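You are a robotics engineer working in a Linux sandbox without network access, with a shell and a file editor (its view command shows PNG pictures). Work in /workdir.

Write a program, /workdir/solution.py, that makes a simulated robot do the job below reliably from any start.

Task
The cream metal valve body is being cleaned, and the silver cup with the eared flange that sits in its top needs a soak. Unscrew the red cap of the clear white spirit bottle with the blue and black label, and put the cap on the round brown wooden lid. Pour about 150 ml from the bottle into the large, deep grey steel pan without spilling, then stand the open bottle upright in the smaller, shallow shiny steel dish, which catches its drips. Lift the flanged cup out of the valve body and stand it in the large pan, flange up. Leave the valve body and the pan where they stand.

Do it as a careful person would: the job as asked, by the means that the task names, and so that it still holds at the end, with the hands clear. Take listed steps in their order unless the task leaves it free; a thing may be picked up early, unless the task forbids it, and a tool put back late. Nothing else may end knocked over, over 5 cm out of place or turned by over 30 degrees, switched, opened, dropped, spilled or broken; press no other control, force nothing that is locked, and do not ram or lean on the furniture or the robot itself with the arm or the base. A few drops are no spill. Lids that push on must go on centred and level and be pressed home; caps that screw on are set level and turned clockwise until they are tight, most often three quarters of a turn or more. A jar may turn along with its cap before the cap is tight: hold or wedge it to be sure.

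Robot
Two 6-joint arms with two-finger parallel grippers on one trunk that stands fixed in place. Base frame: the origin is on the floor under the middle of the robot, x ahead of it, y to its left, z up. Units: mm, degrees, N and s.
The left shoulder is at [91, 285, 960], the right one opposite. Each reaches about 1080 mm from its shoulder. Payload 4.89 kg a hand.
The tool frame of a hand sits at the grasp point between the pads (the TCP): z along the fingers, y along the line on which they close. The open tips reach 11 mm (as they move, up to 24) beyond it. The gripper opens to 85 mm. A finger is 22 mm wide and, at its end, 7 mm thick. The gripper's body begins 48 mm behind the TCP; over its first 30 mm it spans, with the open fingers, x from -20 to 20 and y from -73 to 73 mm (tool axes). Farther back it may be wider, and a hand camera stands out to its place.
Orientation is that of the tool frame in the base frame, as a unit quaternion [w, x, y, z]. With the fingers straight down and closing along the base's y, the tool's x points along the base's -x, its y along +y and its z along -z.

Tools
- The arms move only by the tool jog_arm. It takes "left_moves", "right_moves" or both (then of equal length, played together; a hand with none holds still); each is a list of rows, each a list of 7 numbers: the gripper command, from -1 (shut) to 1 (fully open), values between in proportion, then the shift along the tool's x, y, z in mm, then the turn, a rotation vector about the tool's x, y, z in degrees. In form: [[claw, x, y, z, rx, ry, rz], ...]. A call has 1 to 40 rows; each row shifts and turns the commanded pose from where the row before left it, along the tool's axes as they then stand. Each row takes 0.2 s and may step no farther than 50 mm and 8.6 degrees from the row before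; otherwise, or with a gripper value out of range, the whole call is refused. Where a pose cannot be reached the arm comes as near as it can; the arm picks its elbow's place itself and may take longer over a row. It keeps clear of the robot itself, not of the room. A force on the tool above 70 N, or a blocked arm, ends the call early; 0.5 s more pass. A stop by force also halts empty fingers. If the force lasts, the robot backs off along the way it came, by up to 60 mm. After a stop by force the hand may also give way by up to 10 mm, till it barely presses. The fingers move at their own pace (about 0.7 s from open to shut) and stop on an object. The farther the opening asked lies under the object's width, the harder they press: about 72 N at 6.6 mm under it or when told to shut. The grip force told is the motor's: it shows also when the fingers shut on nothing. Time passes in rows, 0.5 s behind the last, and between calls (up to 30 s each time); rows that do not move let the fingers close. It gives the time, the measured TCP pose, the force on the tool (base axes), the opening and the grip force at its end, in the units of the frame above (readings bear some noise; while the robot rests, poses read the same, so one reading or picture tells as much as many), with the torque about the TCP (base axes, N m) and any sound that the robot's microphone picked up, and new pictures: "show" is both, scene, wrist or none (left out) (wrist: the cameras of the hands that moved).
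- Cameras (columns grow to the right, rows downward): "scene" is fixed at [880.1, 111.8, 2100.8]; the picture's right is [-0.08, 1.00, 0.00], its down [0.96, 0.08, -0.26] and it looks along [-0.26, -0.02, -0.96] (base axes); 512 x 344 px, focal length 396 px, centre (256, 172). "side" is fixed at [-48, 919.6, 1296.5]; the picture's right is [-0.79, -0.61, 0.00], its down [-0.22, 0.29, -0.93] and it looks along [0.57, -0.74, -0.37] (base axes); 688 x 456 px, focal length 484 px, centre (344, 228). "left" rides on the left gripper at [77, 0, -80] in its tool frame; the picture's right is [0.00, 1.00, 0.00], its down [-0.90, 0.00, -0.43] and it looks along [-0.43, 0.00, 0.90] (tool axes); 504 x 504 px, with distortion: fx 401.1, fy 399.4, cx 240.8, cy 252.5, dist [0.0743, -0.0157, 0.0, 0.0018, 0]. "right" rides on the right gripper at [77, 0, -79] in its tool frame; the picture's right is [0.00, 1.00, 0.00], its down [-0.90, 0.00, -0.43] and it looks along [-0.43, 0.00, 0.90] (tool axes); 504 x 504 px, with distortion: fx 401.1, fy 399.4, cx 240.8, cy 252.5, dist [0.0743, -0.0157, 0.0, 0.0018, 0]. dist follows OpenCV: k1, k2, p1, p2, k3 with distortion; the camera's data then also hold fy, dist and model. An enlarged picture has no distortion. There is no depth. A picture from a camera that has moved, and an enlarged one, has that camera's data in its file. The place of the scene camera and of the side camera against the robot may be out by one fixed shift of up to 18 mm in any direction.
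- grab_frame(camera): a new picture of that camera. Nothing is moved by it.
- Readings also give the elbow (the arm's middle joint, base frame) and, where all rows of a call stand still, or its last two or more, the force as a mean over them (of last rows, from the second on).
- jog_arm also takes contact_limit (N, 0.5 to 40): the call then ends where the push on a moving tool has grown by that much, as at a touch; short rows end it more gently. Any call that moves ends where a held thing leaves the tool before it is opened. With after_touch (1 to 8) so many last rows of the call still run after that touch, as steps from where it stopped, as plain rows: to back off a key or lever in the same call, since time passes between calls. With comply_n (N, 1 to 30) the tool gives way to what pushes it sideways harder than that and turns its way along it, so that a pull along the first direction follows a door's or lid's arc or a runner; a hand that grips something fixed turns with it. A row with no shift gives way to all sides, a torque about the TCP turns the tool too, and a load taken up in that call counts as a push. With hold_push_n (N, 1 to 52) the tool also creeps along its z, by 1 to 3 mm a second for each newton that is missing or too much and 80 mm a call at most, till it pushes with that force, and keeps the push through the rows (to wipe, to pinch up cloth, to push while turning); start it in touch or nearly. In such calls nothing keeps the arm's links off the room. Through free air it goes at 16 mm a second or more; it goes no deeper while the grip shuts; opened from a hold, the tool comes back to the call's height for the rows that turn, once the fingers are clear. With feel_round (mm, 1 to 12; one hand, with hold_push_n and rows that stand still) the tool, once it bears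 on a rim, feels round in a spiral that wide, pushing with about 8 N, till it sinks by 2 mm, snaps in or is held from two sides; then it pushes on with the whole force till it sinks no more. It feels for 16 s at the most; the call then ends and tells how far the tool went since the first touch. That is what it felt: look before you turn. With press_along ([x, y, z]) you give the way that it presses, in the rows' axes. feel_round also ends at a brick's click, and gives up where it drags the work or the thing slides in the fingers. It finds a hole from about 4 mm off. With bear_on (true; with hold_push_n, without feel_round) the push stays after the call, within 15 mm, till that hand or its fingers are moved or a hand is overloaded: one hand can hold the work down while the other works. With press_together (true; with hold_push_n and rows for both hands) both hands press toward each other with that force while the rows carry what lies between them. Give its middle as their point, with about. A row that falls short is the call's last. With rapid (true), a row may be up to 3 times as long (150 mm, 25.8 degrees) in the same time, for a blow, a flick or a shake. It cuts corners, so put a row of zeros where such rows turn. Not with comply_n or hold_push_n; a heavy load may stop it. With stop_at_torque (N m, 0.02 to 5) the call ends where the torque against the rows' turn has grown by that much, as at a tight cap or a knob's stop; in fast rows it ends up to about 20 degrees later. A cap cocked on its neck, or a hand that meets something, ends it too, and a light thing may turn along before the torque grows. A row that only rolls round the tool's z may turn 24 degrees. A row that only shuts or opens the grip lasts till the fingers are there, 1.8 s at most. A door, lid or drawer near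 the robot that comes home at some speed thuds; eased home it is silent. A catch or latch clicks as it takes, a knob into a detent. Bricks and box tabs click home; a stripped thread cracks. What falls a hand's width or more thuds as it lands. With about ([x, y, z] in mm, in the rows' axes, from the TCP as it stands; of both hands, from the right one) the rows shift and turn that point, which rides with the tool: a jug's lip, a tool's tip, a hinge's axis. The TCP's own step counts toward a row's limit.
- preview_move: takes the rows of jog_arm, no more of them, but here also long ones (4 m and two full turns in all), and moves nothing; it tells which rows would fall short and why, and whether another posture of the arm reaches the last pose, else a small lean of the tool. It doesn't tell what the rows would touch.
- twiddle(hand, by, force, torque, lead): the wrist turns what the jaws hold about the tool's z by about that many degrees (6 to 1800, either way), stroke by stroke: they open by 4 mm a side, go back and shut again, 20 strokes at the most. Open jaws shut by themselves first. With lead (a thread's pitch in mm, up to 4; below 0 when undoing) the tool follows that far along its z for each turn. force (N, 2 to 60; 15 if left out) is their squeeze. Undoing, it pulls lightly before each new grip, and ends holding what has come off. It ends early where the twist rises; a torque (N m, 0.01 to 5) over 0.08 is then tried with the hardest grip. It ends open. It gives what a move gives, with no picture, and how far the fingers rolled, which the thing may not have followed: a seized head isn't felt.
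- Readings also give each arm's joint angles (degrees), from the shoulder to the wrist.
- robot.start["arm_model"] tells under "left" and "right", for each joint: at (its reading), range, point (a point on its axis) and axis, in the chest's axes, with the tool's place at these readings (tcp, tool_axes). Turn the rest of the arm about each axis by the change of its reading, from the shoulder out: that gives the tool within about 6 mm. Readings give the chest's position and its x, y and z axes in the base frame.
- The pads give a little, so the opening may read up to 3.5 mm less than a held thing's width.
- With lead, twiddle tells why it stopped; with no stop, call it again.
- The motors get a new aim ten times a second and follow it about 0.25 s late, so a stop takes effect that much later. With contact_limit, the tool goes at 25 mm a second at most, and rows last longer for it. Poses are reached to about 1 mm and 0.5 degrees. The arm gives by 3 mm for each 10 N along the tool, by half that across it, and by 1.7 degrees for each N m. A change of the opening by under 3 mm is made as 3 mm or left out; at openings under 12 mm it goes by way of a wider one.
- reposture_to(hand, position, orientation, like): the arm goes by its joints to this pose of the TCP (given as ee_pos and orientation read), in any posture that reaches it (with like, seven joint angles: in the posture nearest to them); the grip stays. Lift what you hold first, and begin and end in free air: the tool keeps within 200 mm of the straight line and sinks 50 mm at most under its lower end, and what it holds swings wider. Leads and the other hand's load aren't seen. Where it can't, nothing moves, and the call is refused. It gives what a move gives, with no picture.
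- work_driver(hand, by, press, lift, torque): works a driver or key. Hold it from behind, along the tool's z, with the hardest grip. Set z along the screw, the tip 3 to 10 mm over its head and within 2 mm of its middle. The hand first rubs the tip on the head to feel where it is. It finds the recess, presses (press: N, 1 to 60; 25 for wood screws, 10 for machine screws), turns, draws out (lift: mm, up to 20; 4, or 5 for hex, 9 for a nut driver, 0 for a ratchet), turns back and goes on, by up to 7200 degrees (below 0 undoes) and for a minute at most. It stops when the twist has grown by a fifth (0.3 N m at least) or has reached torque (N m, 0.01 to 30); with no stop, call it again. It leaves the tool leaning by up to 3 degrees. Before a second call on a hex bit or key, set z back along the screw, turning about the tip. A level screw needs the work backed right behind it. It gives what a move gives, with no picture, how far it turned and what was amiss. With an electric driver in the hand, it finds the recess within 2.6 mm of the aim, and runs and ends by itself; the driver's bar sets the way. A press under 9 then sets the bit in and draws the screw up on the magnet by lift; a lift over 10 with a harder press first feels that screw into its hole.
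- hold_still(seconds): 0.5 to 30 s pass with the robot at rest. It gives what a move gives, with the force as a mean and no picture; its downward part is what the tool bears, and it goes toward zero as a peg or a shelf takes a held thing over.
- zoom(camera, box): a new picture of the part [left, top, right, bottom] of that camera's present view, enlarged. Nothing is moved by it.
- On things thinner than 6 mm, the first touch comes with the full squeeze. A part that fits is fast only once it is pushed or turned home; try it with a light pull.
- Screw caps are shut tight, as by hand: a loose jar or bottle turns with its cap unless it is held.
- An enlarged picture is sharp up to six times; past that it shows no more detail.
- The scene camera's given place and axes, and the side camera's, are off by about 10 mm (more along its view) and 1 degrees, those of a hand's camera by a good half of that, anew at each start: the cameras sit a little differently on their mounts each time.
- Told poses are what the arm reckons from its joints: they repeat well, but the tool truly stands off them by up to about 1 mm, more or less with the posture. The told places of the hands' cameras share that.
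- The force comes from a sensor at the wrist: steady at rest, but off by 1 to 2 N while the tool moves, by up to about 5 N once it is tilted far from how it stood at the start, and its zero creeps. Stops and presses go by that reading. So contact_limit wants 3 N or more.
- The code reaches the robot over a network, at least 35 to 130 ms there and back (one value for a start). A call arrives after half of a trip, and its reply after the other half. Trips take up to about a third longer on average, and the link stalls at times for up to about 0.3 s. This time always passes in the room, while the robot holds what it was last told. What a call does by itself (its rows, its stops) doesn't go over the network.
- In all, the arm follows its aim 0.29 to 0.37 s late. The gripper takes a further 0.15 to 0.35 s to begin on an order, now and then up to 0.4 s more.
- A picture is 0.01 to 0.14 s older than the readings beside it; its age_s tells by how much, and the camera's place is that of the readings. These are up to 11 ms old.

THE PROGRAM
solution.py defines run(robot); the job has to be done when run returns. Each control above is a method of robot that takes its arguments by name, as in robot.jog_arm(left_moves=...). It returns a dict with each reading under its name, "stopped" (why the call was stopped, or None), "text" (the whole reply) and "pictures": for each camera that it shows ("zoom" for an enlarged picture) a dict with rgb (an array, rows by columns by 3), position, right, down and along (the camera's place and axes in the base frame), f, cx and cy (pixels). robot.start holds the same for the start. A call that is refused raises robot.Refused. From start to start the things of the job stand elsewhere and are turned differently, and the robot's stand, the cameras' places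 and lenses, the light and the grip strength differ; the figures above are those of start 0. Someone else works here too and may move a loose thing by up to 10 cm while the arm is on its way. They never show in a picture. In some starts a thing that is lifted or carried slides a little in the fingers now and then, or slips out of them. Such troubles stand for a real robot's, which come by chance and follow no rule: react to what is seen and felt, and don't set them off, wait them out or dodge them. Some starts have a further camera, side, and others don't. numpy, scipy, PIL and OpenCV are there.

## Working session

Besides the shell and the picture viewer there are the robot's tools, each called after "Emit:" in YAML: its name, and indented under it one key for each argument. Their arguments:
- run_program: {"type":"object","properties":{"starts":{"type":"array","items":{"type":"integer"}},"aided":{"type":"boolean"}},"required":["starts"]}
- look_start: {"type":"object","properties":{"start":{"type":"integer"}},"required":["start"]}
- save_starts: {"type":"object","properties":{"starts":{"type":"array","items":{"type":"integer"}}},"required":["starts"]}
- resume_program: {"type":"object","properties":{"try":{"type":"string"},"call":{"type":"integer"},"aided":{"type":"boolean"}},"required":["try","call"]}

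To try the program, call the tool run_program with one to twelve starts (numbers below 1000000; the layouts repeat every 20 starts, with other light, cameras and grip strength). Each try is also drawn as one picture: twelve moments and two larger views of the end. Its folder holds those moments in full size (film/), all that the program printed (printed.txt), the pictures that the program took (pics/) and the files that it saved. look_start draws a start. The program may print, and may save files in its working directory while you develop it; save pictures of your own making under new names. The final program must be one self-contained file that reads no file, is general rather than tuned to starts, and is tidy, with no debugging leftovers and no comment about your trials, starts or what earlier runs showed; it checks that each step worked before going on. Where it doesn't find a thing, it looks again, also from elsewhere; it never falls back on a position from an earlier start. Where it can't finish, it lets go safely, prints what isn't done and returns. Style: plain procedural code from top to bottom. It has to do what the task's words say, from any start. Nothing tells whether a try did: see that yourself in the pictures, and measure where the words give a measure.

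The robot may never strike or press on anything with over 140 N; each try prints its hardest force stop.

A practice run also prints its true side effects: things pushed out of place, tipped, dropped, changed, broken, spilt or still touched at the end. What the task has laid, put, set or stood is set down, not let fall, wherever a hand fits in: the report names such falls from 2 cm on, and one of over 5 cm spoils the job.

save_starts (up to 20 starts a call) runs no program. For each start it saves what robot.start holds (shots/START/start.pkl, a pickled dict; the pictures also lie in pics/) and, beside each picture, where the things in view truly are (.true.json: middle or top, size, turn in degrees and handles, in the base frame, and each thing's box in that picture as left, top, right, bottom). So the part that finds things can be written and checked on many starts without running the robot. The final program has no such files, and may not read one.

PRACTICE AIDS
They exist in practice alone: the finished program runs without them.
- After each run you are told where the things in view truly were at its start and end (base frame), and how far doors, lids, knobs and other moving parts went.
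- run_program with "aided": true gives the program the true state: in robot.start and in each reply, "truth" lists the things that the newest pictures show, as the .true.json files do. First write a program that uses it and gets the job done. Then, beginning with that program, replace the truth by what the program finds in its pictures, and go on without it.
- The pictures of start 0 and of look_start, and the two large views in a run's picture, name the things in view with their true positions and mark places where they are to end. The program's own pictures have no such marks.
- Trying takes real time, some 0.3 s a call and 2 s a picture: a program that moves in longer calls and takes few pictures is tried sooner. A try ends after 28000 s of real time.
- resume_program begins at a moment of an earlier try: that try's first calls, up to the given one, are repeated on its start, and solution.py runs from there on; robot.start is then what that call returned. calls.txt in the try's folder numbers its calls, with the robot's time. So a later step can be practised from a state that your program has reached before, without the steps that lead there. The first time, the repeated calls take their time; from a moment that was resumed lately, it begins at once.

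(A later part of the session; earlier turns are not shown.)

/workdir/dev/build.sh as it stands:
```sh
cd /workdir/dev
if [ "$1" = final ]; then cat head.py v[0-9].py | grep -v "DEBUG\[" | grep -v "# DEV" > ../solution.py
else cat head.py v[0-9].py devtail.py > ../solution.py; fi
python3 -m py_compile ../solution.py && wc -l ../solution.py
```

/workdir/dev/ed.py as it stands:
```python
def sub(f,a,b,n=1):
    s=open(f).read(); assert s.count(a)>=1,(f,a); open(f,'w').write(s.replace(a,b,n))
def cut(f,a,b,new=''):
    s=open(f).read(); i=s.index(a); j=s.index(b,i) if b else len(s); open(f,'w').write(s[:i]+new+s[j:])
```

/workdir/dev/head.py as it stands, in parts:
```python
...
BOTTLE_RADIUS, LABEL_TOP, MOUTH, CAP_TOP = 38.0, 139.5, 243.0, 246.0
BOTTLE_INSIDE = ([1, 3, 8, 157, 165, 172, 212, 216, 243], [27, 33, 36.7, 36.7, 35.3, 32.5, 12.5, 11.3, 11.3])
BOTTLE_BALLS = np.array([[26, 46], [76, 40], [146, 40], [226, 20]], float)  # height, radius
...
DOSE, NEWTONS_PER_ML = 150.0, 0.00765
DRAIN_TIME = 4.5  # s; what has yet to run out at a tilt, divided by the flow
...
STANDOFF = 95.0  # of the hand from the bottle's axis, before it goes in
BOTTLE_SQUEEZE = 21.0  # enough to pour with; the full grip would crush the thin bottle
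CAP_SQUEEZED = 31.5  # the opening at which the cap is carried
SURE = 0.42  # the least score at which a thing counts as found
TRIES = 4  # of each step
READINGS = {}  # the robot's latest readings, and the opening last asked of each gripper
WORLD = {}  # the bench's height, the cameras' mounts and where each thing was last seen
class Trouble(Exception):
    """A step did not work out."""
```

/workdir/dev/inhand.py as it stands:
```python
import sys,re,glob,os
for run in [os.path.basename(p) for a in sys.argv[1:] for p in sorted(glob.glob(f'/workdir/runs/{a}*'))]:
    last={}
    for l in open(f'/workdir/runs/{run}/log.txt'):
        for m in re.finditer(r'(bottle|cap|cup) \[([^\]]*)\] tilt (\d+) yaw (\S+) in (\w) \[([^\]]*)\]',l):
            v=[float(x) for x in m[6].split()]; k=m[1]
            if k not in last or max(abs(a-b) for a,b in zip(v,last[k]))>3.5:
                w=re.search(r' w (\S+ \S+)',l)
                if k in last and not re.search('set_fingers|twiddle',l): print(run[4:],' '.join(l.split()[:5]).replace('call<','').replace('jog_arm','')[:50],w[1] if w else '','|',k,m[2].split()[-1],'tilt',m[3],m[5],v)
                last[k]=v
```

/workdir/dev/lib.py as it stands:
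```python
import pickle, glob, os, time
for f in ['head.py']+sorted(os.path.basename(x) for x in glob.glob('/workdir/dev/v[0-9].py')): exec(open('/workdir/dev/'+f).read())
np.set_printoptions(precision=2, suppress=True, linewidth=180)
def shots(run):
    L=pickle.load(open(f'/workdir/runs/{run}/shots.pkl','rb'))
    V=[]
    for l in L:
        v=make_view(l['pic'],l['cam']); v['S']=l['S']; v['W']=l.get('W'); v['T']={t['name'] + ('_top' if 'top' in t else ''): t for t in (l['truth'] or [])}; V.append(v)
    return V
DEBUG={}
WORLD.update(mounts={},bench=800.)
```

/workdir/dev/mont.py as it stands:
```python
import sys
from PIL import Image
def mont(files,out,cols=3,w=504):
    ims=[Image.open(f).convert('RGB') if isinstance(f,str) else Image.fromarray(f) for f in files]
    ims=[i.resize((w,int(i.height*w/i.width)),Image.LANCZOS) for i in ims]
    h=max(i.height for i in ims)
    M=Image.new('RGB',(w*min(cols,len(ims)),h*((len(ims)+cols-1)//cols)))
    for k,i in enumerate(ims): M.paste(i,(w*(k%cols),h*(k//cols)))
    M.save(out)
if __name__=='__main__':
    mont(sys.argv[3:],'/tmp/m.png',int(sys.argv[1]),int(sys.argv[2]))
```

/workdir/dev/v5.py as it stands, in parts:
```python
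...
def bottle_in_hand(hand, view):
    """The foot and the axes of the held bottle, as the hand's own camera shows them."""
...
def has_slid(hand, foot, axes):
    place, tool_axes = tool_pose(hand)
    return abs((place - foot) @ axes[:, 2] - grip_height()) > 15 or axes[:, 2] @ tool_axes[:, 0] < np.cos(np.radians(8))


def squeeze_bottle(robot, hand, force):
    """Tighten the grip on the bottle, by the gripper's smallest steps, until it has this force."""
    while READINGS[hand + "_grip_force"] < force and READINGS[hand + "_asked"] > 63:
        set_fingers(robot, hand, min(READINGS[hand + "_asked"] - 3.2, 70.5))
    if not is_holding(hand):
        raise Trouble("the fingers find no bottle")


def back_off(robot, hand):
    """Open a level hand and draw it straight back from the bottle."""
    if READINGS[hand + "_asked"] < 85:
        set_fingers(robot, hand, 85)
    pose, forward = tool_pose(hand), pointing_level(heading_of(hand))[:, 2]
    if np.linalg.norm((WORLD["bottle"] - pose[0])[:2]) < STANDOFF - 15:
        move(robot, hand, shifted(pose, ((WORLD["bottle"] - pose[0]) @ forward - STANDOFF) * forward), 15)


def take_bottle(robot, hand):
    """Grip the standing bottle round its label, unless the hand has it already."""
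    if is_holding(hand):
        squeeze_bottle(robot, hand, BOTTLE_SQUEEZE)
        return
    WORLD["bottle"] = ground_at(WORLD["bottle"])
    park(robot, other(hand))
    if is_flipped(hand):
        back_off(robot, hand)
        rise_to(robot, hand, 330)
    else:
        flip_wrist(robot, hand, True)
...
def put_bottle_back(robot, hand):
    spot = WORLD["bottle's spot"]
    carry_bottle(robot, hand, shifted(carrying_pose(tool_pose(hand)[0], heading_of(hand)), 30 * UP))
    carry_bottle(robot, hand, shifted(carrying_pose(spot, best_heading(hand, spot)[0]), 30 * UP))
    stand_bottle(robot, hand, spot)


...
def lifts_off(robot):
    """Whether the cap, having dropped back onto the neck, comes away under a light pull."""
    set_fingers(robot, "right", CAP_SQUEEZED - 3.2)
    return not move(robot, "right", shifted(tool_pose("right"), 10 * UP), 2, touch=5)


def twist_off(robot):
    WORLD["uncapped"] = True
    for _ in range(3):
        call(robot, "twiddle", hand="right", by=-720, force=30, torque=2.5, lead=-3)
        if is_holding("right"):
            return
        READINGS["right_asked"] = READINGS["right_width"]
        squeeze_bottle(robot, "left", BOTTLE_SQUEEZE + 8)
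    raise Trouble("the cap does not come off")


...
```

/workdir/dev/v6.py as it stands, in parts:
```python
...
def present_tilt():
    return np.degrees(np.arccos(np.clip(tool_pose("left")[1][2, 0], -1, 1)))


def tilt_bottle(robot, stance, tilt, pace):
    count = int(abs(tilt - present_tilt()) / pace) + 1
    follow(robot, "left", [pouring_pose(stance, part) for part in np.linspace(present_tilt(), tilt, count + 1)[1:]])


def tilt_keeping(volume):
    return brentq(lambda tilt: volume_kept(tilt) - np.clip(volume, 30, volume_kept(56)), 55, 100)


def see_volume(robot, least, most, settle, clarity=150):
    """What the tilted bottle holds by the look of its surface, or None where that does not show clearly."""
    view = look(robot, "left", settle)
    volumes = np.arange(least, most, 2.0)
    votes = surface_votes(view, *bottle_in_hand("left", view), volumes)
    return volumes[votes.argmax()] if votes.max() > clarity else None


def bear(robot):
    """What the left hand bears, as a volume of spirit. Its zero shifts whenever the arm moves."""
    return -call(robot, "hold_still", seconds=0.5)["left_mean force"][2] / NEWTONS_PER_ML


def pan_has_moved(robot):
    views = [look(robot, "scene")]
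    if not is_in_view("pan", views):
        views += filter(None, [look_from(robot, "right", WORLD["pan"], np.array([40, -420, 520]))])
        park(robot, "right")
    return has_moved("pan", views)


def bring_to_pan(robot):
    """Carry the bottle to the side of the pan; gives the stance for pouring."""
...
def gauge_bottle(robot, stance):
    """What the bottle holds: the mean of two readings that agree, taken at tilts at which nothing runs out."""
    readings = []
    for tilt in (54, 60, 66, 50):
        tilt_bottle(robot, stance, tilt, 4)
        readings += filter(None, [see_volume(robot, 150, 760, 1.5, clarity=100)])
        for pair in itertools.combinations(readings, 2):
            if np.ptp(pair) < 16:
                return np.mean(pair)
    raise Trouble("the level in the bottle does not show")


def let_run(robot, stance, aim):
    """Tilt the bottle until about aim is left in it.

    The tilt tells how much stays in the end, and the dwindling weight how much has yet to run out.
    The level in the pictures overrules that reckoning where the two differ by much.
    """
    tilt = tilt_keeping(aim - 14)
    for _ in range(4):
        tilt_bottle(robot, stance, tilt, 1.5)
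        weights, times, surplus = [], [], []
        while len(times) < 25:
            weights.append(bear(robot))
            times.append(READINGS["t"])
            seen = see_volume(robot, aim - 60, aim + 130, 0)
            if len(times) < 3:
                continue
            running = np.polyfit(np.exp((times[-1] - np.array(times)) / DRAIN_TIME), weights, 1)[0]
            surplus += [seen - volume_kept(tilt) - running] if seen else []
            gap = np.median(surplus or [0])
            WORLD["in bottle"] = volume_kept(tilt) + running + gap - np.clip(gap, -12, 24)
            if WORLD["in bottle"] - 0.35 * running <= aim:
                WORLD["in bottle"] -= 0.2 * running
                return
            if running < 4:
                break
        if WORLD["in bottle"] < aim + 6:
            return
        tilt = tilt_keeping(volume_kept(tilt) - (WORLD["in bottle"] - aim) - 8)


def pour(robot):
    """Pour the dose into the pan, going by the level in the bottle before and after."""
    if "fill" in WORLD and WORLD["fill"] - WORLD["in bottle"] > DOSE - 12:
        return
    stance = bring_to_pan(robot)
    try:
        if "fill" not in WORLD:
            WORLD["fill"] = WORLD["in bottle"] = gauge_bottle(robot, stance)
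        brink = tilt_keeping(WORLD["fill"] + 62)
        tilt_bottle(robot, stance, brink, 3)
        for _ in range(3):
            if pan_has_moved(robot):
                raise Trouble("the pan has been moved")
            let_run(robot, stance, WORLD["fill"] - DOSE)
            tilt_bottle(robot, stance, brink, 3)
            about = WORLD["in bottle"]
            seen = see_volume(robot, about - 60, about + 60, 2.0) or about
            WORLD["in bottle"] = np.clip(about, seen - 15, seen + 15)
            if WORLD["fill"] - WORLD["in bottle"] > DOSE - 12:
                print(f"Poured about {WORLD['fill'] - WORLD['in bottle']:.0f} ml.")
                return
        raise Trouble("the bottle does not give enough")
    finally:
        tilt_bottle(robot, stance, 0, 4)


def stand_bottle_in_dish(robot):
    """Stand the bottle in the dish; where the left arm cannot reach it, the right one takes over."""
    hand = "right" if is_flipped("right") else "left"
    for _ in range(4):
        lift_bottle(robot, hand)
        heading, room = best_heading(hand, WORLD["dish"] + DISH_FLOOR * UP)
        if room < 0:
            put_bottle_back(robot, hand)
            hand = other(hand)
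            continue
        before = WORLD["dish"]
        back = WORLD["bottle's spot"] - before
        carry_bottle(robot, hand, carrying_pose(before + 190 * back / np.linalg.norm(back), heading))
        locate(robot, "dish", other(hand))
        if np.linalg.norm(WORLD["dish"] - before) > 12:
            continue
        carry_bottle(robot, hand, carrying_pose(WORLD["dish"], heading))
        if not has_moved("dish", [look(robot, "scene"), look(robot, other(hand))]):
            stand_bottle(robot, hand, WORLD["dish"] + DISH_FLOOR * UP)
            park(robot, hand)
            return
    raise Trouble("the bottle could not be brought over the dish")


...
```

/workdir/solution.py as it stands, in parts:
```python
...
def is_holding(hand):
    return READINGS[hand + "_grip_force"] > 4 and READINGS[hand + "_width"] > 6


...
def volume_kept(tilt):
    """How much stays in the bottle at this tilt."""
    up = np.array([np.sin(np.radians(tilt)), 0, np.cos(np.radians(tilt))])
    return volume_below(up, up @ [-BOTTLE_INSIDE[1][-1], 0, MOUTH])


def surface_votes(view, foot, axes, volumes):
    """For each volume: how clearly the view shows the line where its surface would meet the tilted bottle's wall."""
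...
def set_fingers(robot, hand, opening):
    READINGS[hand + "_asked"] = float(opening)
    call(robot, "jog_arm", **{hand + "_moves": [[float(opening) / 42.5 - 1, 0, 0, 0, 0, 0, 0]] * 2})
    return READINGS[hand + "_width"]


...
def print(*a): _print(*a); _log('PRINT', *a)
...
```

```bash
cd /workdir/dev; cat > /tmp/e.py <<'EOF'
import sys; sys.path.insert(0,'/workdir/dev')
from ed import *
sub('head.py','12.5, 11.3, 11.3])','12.5, 11.5, 11.5])')
sub('head.py','BOTTLE_SQUEEZE = 21.0  # enough to pour with; the full grip would crush the thin bottle\n','BOTTLE_SQUEEZED = 67.3  # the opening at which the bottle is held; a much tighter grip would crush it\n')
sub('head.py','SURE = 0.42','FINGER_STEP = 3.2  # the least change of the opening that the gripper makes\nSURE = 0.42')
cut('v5.py','def squeeze_bottle','def back_off','''def squeeze_bottle(robot, hand, least_force=12):
    """Close gently on the bottle, and by one step more if the grip is then weaker than least_force."""
    for steps, force in ((1, np.inf), (0, np.inf), (-1, least_force)):
        opening = BOTTLE_SQUEEZED + steps * FINGER_STEP
        if READINGS[hand + "_asked"] > opening and READINGS[hand + "_grip_force"] < force:
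            set_fingers(robot, hand, opening)
    if not is_holding(hand):
        raise Trouble("the fingers find no bottle")


''')
s=open('v5.py').read().replace('squeeze_bottle(robot, hand, BOTTLE_SQUEEZE)','squeeze_bottle(robot, hand)').replace('squeeze_bottle(robot, "left", BOTTLE_SQUEEZE + 8)','squeeze_bottle(robot, "left", least_force=20)').replace('CAP_SQUEEZED - 3.2','CAP_SQUEEZED - FINGER_STEP'); open('v5.py','w').write(s)
cut('v6.py','    volumes = np.arange(least, most, 2.0)','def bear','''    held = bottle_in_hand("left", view)
    if has_slid("left", *held):
        return None
    volumes = np.arange(least, most, 2.0)
    votes = surface_votes(view, *held, volumes)
    return volumes[votes.argmax()] if votes.max() > clarity else None


''')
sub('v6.py','''    raise Trouble("the level in the bottle does not show")''','''    tilt_bottle(robot, stance, 0, 4)
    put_bottle_back(robot, "left")
    raise Trouble("the level in the bottle does not show")''')
cut('v6.py','    tilt = tilt_keeping(aim - 14)','def stand_bottle_in_dish','''    tilt = tilt_keeping(aim - 14)
    for _ in range(4):
        tilt_bottle(robot, stance, tilt, 1.5)
        staying = volume_kept(present_tilt())
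        weights, times, surplus = [], [], []
        while len(times) < 25:
            weights.append(bear(robot))
            times.append(READINGS["t"])
            if len(times) < 3:
                continue
            running = np.polyfit(np.exp((times[-1] - np.array(times)) / DRAIN_TIME), weights, 1)[0]
            seen = see_volume(robot, aim - 60, aim + 130, 0)
            surplus += [seen - staying - running] if seen else []
            gap = np.median(surplus or [0])
            WORLD["in bottle"] = staying + running + gap - np.clip(gap, -18, 18)
            if len(times) > 4 and WORLD["in bottle"] - 0.35 * running <= aim:
                WORLD["in bottle"] -= 0.2 * running  # this much runs out while the bottle is tilted back
                return
            if len(times) > 4 and running < 4:
                break
        if WORLD["in bottle"] < aim + 6:
            return
        tilt = tilt_keeping(staying - (WORLD["in bottle"] - aim) - 8)


def pour(robot):
    """Pour the dose into the pan, going by the level in the bottle before and after."""
    def is_enough():
        return "fill" in WORLD and WORLD["fill"] - WORLD["in bottle"] > DOSE - 12

    if is_enough():
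        return
    stance = bring_to_pan(robot)
    if "fill" not in WORLD:
        WORLD["fill"] = WORLD["in bottle"] = gauge_bottle(robot, stance)
    brink = tilt_keeping(WORLD["fill"] + 62)
    try:
        tilt_bottle(robot, stance, brink, 3)
        for _ in range(3):
            if pan_has_moved(robot):
                raise Trouble("the pan has been moved")
            let_run(robot, stance, WORLD["fill"] - DOSE)
            tilt_bottle(robot, stance, brink, 3)
            about = WORLD["in bottle"]
            seen = see_volume(robot, about - 60, about + 60, 2.0) or about
            WORLD["in bottle"] = np.clip(about, seen - 18, seen + 18)
            if is_enough():
                print(f"Poured about {WORLD['fill'] - WORLD['in bottle']:.0f} ml.")
                return
        raise Trouble("the bottle does not give enough")
    finally:
        tilt_bottle(robot, stance, 0, 4)


''')
sub('v6.py','''            times.append(READINGS["t"])
            if len(times) < 3:
                continue
            running = np.polyfit(np.exp((times[-1] - np.array(times)) / DRAIN_TIME), weights, 1)[0]
            seen = see_volume(robot, aim - 60, aim + 130, 0)
''','''            times.append(READINGS["t"])
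            seen = see_volume(robot, aim - 60, aim + 130, 0)
            if len(times) < 3:
                continue
            running = np.polyfit(np.exp((times[-1] - np.array(times)) / DRAIN_TIME), weights, 1)[0]
''')
s=open('v6.py').read().replace('if len(times) > 4 and ','if '); open('v6.py','w').write(s)
EOF
python3 /tmp/e.py; sh build.sh; grep -n "BOTTLE_SQUEEZE\b" ../solution.py
```

```text
1520 ../solution.py
```

Emit:
run_program:
  starts: [175,200,201,203,205,207,211,212,214,216,217,219]
  aided: true

```text
start 175: the program ran to its end; ended at 288 s after 162 calls; force stops 0; side effects: none; picture: runs/020_start175/film.png
truly, at the start (base frame, mm): white spirit bottle middle [508.0, 155.0, 921.0], turned -54.0 degrees; wooden lid middle [481.0, -156.0, 819.0], turned 146.0 degrees; wash pan middle [562.0, 379.0, 838.0], turned -141.0 degrees; parts dish top [532.0, -432.0, 814.0], turned -170.0 degrees; flanged cup middle [911.0, 35.0, 905.0], turned -82.0 degrees; wash pan top [562.0, 379.0, 804.0], turned -141.0 degrees; lid middle [508.0, 155.0, 1035.0], turned -54.0 degrees
truly, at the end (base frame, mm): white spirit bottle middle [531.0, -434.0, 935.0], turned -85.0 degrees; wooden lid middle [481.0, -156.0, 819.0], turned 146.0 degrees; wash pan middle [562.0, 379.0, 838.0], turned -141.0 degrees; parts dish top [532.0, -432.0, 814.0], turned -170.0 degrees; flanged cup middle [567.0, 369.0, 832.0], turned -73.0 degrees; wash pan top [562.0, 379.0, 804.0], turned -141.0 degrees
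truly, parts that move: degreaser spray trigger turns from 0 (shut) to 20 (open) degrees: -0 at the start, -0 to -0 on the way, -0 at the end
Poured about 151 ml.
The job is done.

start 200: the program ran to its end; ended at 297 s after 166 calls; force stops 0; side effects: none; picture: runs/020_start200/film.png
truly, at the start (base frame, mm): white spirit bottle middle [517.0, 187.0, 921.0], turned -17.0 degrees; wooden lid middle [500.0, -120.0, 819.0], turned -90.0 degrees; wash pan middle [548.0, 577.0, 838.0], turned 79.0 degrees; parts dish top [571.0, -406.0, 814.0], turned 163.0 degrees; flanged cup middle [911.0, 135.0, 905.0], turned -82.0 degrees; wash pan top [548.0, 577.0, 804.0], turned 79.0 degrees; lid middle [517.0, 187.0, 1035.0], turned -17.0 degrees; plaster chip middle [776.0, 549.0, 802.0], turned -60.0 degrees; flake of brake lining middle [748.0, 595.0, 801.0], turned -82.0 degrees
truly, at the end (base frame, mm): white spirit bottle middle [569.0, -404.0, 935.0], turned -50.0 degrees; wooden lid middle [500.0, -120.0, 819.0], turned -90.0 degrees; wash pan middle [548.0, 577.0, 838.0], turned 79.0 degrees; parts dish top [571.0, -406.0, 814.0], turned 163.0 degrees; flanged cup middle [555.0, 565.0, 832.0], turned -72.0 degrees; wash pan top [548.0, 577.0, 804.0], turned 79.0 degrees; degreaser spray trigger middle [727.0, -516.0, 1025.0], turned to -0.0 degrees (shut 0.0, open 20.0)
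truly, parts that move: degreaser spray trigger turns from 0 (shut) to 20 (open) degrees: -0 at the start, -0 to -0 on the way, -0 at the end
Poured about 150 ml.
The job is done.

start 201: the program ran to its end; ended at 294 s after 162 calls; force stops 0; side effects: none; picture: runs/020_start201/film.png
truly, at the start (base frame, mm): white spirit bottle middle [465.0, 79.0, 921.0], turned 134.0 degrees; wooden lid middle [523.0, -79.0, 819.0], turned 31.0 degrees; wash pan middle [638.0, 343.0, 838.0], turned 95.0 degrees; parts dish top [557.0, -379.0, 814.0], turned -4.0 degrees; flanged cup middle [911.0, 85.0, 905.0], turned -82.0 degrees; wash pan top [638.0, 343.0, 804.0], turned 95.0 degrees; lid middle [465.0, 79.0, 1035.0], turned 134.0 degrees
truly, at the end (base frame, mm): white spirit bottle middle [558.0, -381.0, 935.0], turned 112.0 degrees; wooden lid middle [523.0, -79.0, 819.0], turned 31.0 degrees; wash pan middle [638.0, 343.0, 838.0], turned 95.0 degrees; parts dish top [557.0, -379.0, 814.0], turned -4.0 degrees; flanged cup middle [641.0, 330.0, 832.0], turned -73.0 degrees; wash pan top [638.0, 343.0, 804.0], turned 95.0 degrees
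truly, parts that move: degreaser spray trigger turns from 0 (shut) to 20 (open) degrees: -0 at the start, -0 to -0 on the way, -0 at the end
Poured about 148 ml.
The job is done.

start 203: the program ran to its end; ended at 296 s after 161 calls; force stops 0; side effects: none; picture: runs/020_start203/film.png
truly, at the start (base frame, mm): white spirit bottle middle [662.0, 234.0, 921.0], turned 7.0 degrees; wooden lid middle [630.0, 72.0, 819.0], turned -3.0 degrees; wash pan middle [675.0, 411.0, 838.0], turned -173.0 degrees; parts dish top [565.0, -307.0, 814.0], turned 163.0 degrees; flanged cup middle [961.0, 135.0, 905.0], turned -82.0 degrees; wash pan top [675.0, 411.0, 804.0], turned -173.0 degrees; lid middle [662.0, 234.0, 1035.0], turned 7.0 degrees
truly, at the end (base frame, mm): white spirit bottle middle [566.0, -309.0, 935.0], turned -35.0 degrees; wooden lid middle [630.0, 72.0, 819.0], turned -3.0 degrees; wash pan middle [675.0, 411.0, 838.0], turned -174.0 degrees; parts dish top [565.0, -307.0, 814.0], turned 163.0 degrees; flanged cup middle [678.0, 402.0, 832.0], turned -71.0 degrees; wash pan top [675.0, 411.0, 804.0], turned -174.0 degrees
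truly, parts that move: degreaser spray trigger turns from 0 (shut) to 20 (open) degrees: -0 at the start, -0 to -0 on the way, -0 at the end
Poured about 147 ml.
The job is done.

start 205: the program ran to its end; ended at 305 s after 169 calls; force stops 0; side effects: none; picture: runs/020_start205/film.png
truly, at the start (base frame, mm): white spirit bottle middle [581.0, 241.0, 921.0], turned -50.0 degrees; wooden lid middle [521.0, -6.0, 819.0], turned -82.0 degrees; wash pan middle [506.0, 487.0, 838.0], turned 17.0 degrees; parts dish top [489.0, -368.0, 814.0], turned -158.0 degrees; flanged cup middle [911.0, 135.0, 905.0], turned -82.0 degrees; wash pan top [506.0, 487.0, 804.0], turned 17.0 degrees; lid middle [581.0, 241.0, 1035.0], turned -50.0 degrees
truly, at the end (base frame, mm): white spirit bottle middle [494.0, -372.0, 935.0], turned -95.0 degrees; wooden lid middle [521.0, -6.0, 819.0], turned -82.0 degrees; wash pan middle [506.0, 487.0, 838.0], turned 17.0 degrees; flanged cup middle [506.0, 475.0, 832.0], turned -73.0 degrees; wash pan top [506.0, 487.0, 804.0], turned 17.0 degrees; degreaser spray trigger middle [727.0, -516.0, 1025.0], turned to -0.0 degrees (shut 0.0, open 20.0)
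truly, parts that move: degreaser spray trigger turns from 0 (shut) to 20 (open) degrees: -0 at the start, -0 to -0 on the way, -0 at the end
Poured about 150 ml.
The job is done.

start 207: the program ran to its end; ended at 299 s after 170 calls; force stops 0; side effects: none; picture: runs/020_start207/film.png
truly, at the start (base frame, mm): white spirit bottle middle [455.0, 117.0, 921.0], turned 79.0 degrees; wooden lid middle [460.0, -130.0, 819.0], turned 166.0 degrees; wash pan middle [535.0, 369.0, 838.0], turned -14.0 degrees; parts dish top [434.0, -350.0, 814.0], turned -71.0 degrees; flanged cup middle [861.0, 85.0, 905.0], turned -82.0 degrees; wash pan top [535.0, 369.0, 804.0], turned -14.0 degrees; lid middle [455.0, 117.0, 1035.0], turned 79.0 degrees
truly, at the end (base frame, mm): white spirit bottle middle [435.0, -351.0, 935.0], turned 44.0 degrees; wooden lid middle [460.0, -130.0, 819.0], turned 166.0 degrees; wash pan middle [535.0, 369.0, 838.0], turned -14.0 degrees; parts dish top [434.0, -350.0, 814.0], turned -71.0 degrees; flanged cup middle [537.0, 356.0, 832.0], turned -74.0 degrees; wash pan top [535.0, 369.0, 804.0], turned -14.0 degrees; degreaser spray trigger middle [677.0, -566.0, 1025.0], turned to -0.0 degrees (shut 0.0, open 20.0)
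truly, parts that move: degreaser spray trigger turns from 0 (shut) to 20 (open) degrees: -0 at the start, -0 to -0 on the way, -0 at the end
Poured about 150 ml.
The job is done.

start 211: the program ran to its end; ended at 297 s after 160 calls; force stops 0; side effects: none; picture: runs/020_start211/film.png
truly, at the start (base frame, mm): white spirit bottle middle [554.0, 92.0, 921.0], turned -165.0 degrees; wooden lid middle [481.0, -191.0, 819.0], turned 90.0 degrees; wash pan middle [506.0, 387.0, 838.0], turned -101.0 degrees; parts dish top [439.0, -555.0, 814.0], turned 178.0 degrees; flanged cup middle [861.0, 35.0, 905.0], turned -82.0 degrees; wash pan top [506.0, 387.0, 804.0], turned -101.0 degrees; lid middle [554.0, 92.0, 1035.0], turned -165.0 degrees
truly, at the end (base frame, mm): white spirit bottle middle [440.0, -557.0, 935.0], turned 129.0 degrees; wooden lid middle [481.0, -191.0, 819.0], turned 90.0 degrees; wash pan middle [506.0, 387.0, 838.0], turned -101.0 degrees; parts dish top [439.0, -555.0, 814.0], turned 178.0 degrees; flanged cup middle [508.0, 377.0, 832.0], turned -73.0 degrees; wash pan top [506.0, 387.0, 804.0], turned -101.0 degrees
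truly, parts that move: degreaser spray trigger turns from 0 (shut) to 20 (open) degrees: -0 at the start, -0 to -0 on the way, -0 at the end
Poured about 151 ml.
The job is done.

start 212: the program ran to its end; ended at 296 s after 160 calls; force stops 0; side effects: none; picture: runs/020_start212/film.png
truly, at the start (base frame, mm): white spirit bottle middle [447.0, 48.0, 921.0], turned 76.0 degrees; wooden lid middle [419.0, -140.0, 819.0], turned 17.0 degrees; wash pan middle [466.0, 272.0, 838.0], turned -56.0 degrees; parts dish top [530.0, -320.0, 814.0], turned -179.0 degrees; flanged cup middle [861.0, 135.0, 905.0], turned -82.0 degrees; wash pan top [466.0, 272.0, 804.0], turned -56.0 degrees; lid middle [447.0, 48.0, 1035.0], turned 76.0 degrees
truly, at the end (base frame, mm): white spirit bottle middle [532.0, -320.0, 935.0], turned 72.0 degrees; wooden lid middle [419.0, -140.0, 819.0], turned 17.0 degrees; wash pan middle [466.0, 272.0, 838.0], turned -56.0 degrees; parts dish top [530.0, -320.0, 814.0], turned -179.0 degrees; flanged cup middle [468.0, 261.0, 832.0], turned -74.0 degrees; wash pan top [466.0, 272.0, 804.0], turned -56.0 degrees; degreaser spray trigger middle [677.0, -516.0, 1025.0], turned to -0.0 degrees (shut 0.0, open 20.0)
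truly, parts that move: degreaser spray trigger turns from 0 (shut) to 20 (open) degrees: -0 at the start, -0 to -0 on the way, -0 at the end
Poured about 152 ml.
The job is done.

start 214: the program ran to its end; ended at 340 s after 198 calls; force stops 0; side effects: none; picture: runs/020_start214/film.png
truly, at the start (base frame, mm): white spirit bottle middle [589.0, 6.0, 921.0], turned 120.0 degrees; wooden lid middle [541.0, -362.0, 819.0], turned -144.0 degrees; wash pan middle [509.0, 364.0, 838.0], turned -153.0 degrees; parts dish top [543.0, -550.0, 814.0], turned 83.0 degrees; flanged cup middle [911.0, 35.0, 905.0], turned -82.0 degrees; wash pan top [509.0, 364.0, 804.0], turned -153.0 degrees; lid middle [589.0, 6.0, 1035.0], turned 120.0 degrees
truly, at the end (base frame, mm): white spirit bottle middle [547.0, -553.0, 935.0], turned 69.0 degrees; wooden lid middle [541.0, -362.0, 819.0], turned -144.0 degrees; wash pan middle [509.0, 364.0, 838.0], turned -153.0 degrees; parts dish top [543.0, -550.0, 814.0], turned 83.0 degrees; flanged cup middle [514.0, 356.0, 832.0], turned -71.0 degrees; wash pan top [509.0, 364.0, 804.0], turned -153.0 degrees
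truly, parts that move: degreaser spray trigger turns from 0 (shut) to 20 (open) degrees: -0 at the start, -0 to -0 on the way, -0 at the end
Poured about 149 ml.
The job is done.

start 216: the program ran to its end; ended at 298 s after 162 calls; force stops 0; side effects: none; picture: runs/020_start216/film.png
truly, at the start (base frame, mm): white spirit bottle middle [600.0, -77.0, 921.0], turned 53.0 degrees; wooden lid middle [521.0, 96.0, 819.0], turned 15.0 degrees; wash pan middle [592.0, 494.0, 838.0], turned 77.0 degrees; parts dish top [538.0, -395.0, 814.0], turned -98.0 degrees; flanged cup middle [961.0, 135.0, 905.0], turned -82.0 degrees; wash pan top [592.0, 494.0, 804.0], turned 77.0 degrees; lid middle [600.0, -77.0, 1035.0], turned 53.0 degrees
truly, at the end (base frame, mm): white spirit bottle middle [543.0, -399.0, 935.0], turned 41.0 degrees; wooden lid middle [521.0, 96.0, 819.0], turned 15.0 degrees; wash pan middle [592.0, 494.0, 838.0], turned 77.0 degrees; flanged cup middle [596.0, 491.0, 832.0], turned -69.0 degrees; wash pan top [592.0, 494.0, 804.0], turned 77.0 degrees
truly, parts that move: degreaser spray trigger turns from 0 (shut) to 20 (open) degrees: -0 at the start, -0 to -0 on the way, -0 at the end
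Poured about 150 ml.
The job is done.

start 217: the program ran to its end; ended at 304 s after 164 calls; force stops 0; side effects: none; picture: runs/020_start217/film.png
truly, at the start (base frame, mm): white spirit bottle middle [489.0, 52.0, 921.0], turned -27.0 degrees; wooden lid middle [468.0, -129.0, 819.0], turned 82.0 degrees; wash pan middle [514.0, 335.0, 838.0], turned 144.0 degrees; parts dish top [478.0, -489.0, 814.0], turned -81.0 degrees; flanged cup middle [911.0, 35.0, 905.0], turned -82.0 degrees; wash pan top [514.0, 335.0, 804.0], turned 144.0 degrees; lid middle [489.0, 52.0, 1035.0], turned -27.0 degrees
truly, at the end (base frame, mm): white spirit bottle middle [484.0, -496.0, 935.0], turned -65.0 degrees; wooden lid middle [468.0, -129.0, 819.0], turned 82.0 degrees; wash pan middle [514.0, 335.0, 838.0], turned 144.0 degrees; parts dish top [478.0, -489.0, 814.0], turned -81.0 degrees; flanged cup middle [516.0, 327.0, 832.0], turned -73.0 degrees; wash pan top [514.0, 335.0, 804.0], turned 144.0 degrees
truly, parts that move: degreaser spray trigger turns from 0 (shut) to 20 (open) degrees: -0 at the start, -0 to -0 on the way, -0 at the end
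Poured about 149 ml.
The job is done.

start 219: the program ran to its end; ended at 297 s after 164 calls; force stops 0; side effects: none; picture: runs/020_start219/film.png
truly, at the start (base frame, mm): white spirit bottle middle [562.0, -11.0, 921.0], turned 74.0 degrees; wooden lid middle [558.0, -150.0, 819.0], turned -87.0 degrees; wash pan middle [593.0, 347.0, 838.0], turned -110.0 degrees; parts dish top [633.0, -413.0, 814.0], turned -176.0 degrees; flanged cup middle [961.0, 85.0, 905.0], turned -82.0 degrees; wash pan top [593.0, 347.0, 804.0], turned -110.0 degrees; lid middle [562.0, -11.0, 1035.0], turned 74.0 degrees
truly, at the end (base frame, mm): white spirit bottle middle [633.0, -415.0, 935.0], turned 69.0 degrees; wooden lid middle [558.0, -150.0, 819.0], turned -87.0 degrees; wash pan middle [593.0, 347.0, 838.0], turned -110.0 degrees; parts dish top [633.0, -413.0, 814.0], turned -176.0 degrees; flanged cup middle [595.0, 336.0, 832.0], turned -73.0 degrees; wash pan top [593.0, 347.0, 804.0], turned -110.0 degrees
truly, parts that move: degreaser spray trigger turns from 0 (shut) to 20 (open) degrees: -0 at the start, -0 to -0 on the way, -0 at the end
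Poured about 149 ml.
The job is done.
```

```bash
cd /workdir/dev; python3 t_up.py 020 > /tmp/up.txt; cat > amounts.py <<'EOF'
import re,numpy as np
o=[]
for line in open('/tmp/up.txt'):
    def good(s):
        v=[(float(a),float(b),float(c)) for a,b,c in re.findall(r'(\d+)\((\d+)/(\d+)\)',s)]; v=[a for a,b,c in v if b>1.2*c and b>130]; return np.median(v) if v else np.nan
    b=good(line.split('before')[1].split('after')[0]); a=good(line.split('after')[1].split('|')[0]); o.append(f'{line.split()[0][9:]}: {b:.0f}-{a:.0f}={b-a:.0f}')
print(' | '.join(o))
EOF
python3 amounts.py; python3 inhand.py 020; ls /workdir/runs/020_start200 /workdir/runs/020_start200/pics | head -20; for r in /workdir/runs/0{16,17,20}*; do grep -h "cap \[" $r/log.txt | tail -1 | sed -E 's/.*cap (\[[^]]*\] tilt [0-9]+).*/\1/' | awk '{print $(NF-2),$NF}'; done | sort | uniq -c
```

```text
175: 612-461=151 | 200: 664-509=155 | 201: 517-372=145 | 203: 552-388=164 | 205: 600-444=156 | 207: 509-362=147 | 211: 570-423=146 | 212: 634-490=144 | 214: 600-431=169 | 216: 558-401=157 | 217: 571-424=147 | 219: 503-359=144
start175 200.1 #107  l carry_bottle 69.6 21.0 | bottle 1019. tilt 2 l [0.6, 0.1, 2.4]
start175 206.8 #115  l carry_bottle 69.6 21.1 | bottle 976. tilt 0 l [-3.9, -0.7, 1.6]
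start212 203.1 #105  l carry_bottle 70.7 29.2 | bottle 1022. tilt 0 l [-0.1, 0.2, 1.0]
start216 143.7 #62  l carry_bottle 70.0 16.7 | bottle 1023. tilt 2 l [2.7, -0.5, 1.9]
start216 271.9 #145  l put_cup_in_pan 34.4 60.6 | cup 917. tilt 3 l [7.1, -44.8, 35.2]
start217 138.3 #59  r put_cap_on_lid 33.9 16.9 | cap 1091. tilt 0 r [-0.5, -0.0, 13.0]
start217 209.9 #109  l carry_bottle 69.4 19.8 | bottle 1019. tilt 2 l [1.4, 0.0, 1.0]
/workdir/runs/020_start200:
calls.txt
film
film.png
log.txt
pics
printed.txt
shots.pkl
solution.py

/workdir/runs/020_start200/pics:
000_left.json
000_left.png
000_right.json
000_right.png
000_scene.json
000_scene.png
000_side.json
000_side.png
004_scene.json
      1 1035.] 0
     35 849.] 0
```

```bash
cd /workdir/dev; python3 - <<'EOF'
from ed import *
sub('v5.py','''def twist_off(robot):
    WORLD["uncapped"] = True
''','''def twist_off(robot):
    WORLD["uncapped"] = True  # from now on, the cap may be loose
''')
EOF
sh build.sh final; awk 'length>120{print FNR": "length}' ../solution.py; grep -n -i -E "debug|truth|pickle|open\(|\bDEV\b|start [0-9]|trial" ../solution.py; grep -n "#" ../solution.py | cut -c1-150; tail -5 ../solution.py; cat /workdir/runs/020_start200/pics/004_scene.json | head -c 500; ls /workdir/runs/020_start200/pics | grep png | tr '\n' ' '
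```

```text
1463 ../solution.py
16:# The left arm; the right one is its mirror image.
28:# The things. Heights count from the bench top.
31:BULK = {"pan": (106, 77), "dish": (76, 43), "lid": (66, 60), "bottle": (39, 247), "cup": (80, 142)}  # radius, height
32:RINGS = {"pan": [(104, 75), (85, 3)], "dish": [(74, 40), (63, 12)], "lid": [(65, 32)],  # round edges: radius, height
38:BOTTLE_BALLS = np.array([[26, 46], [76, 40], [146, 40], [226, 20]], float)  # height, radius
45:DRAIN_TIME = 4.5  # s; what has yet to run out at a tilt, divided by the flow
47:CARRY_HEIGHT = 105.0  # of the bottle's foot
48:POURING_HEIGHT = 148.0  # of the bottle's axis when it lies level
49:SPOUT_SETBACK = 21.0  # of the bottle's mouth from the pan's middle
50:STANDOFF = 95.0  # of the hand from the bottle's axis, before it goes in
51:BOTTLE_SQUEEZED = 67.3  # the opening at which the bottle is held; a much tighter grip would crush it
52:CAP_SQUEEZED = 31.5  # the opening at which the cap is carried
53:FINGER_STEP = 3.2  # the least change of the opening that the gripper makes
54:SURE = 0.42  # the least score at which a thing counts as found
55:TRIES = 4  # of each step
57:READINGS = {}  # the robot's latest readings, and the opening last asked of each gripper
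58:WORLD = {}  # the bench's height, the cameras' mounts and where each thing was last seen
65:# ---------------------------------------------------------------- arm geometry
201:# ---------------------------------------------------------------- cameras
351:# ---------------------------------------------------------------- finding things
636:# ---------------------------------------------------------------- moving and looking
820:# ---------------------------------------------------------------- handling the bottle
868:    if share < 0.3:  # the label has slid down out of the picture
1005:# ---------------------------------------------------------------- the cap
1041:    WORLD["uncapped"] = True  # from now on, the cap may be loose
1142:# ---------------------------------------------------------------- pouring
1249:                WORLD["in bottle"] -= 0.2 * running  # this much runs out while the bottle is tilted back
1311:# ---------------------------------------------------------------- the flanged cup
1413:# ---------------------------------------------------------------- the job
                except Trouble as trouble:
                    print(f"Trying to free the {hand} hand: {trouble}.")
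            print("Not done: " + "; ".join(aim for _, aim in steps[index:]) + ".")
            return
    print("The job is done.")
{"position": [531.6, -225.8, 2073.7], "right": [0.9984, -0.0566, 0.0], "down": [-0.056, -0.987, -0.1506], "along": [0.0085, 0.1504, -0.9886], "f": 247.5, "cx": 256.0, "cy": 172.0, "age_s": 0.075}000_left.png 000_right.png 000_scene.png 000_side.png 004_scene.png 008_right.png 011_right.png 015_right.png 019_right.png 023_left.png 026_left.png 030_left.png 034_left.png 041_left.png 045_left.png 048_left.png 051_left.png 059_left.png 061_right.png 071_scene.png 073_right.png 076_scene.png 078_right.png 086_right.png 092_left.png 093_scene.png 098_left.png 101_left.png 103_scene.png 106_left.png 108_left.png 110_left.png 112_left.png 114_left.png 117_left.png 119_left.png 121_left.png 123_left.png 126_left.png 130_left.png 132_scene.png 133_right.png 135_scene.png 136_right.png 138_left.png 145_left.png 150_scene.png 152_left.png 155_left.png 158_left.png 162_left.png 171_left.png 172_scene.png 183_left.png 186_left.png 189_scene.png 191_left.png 
```

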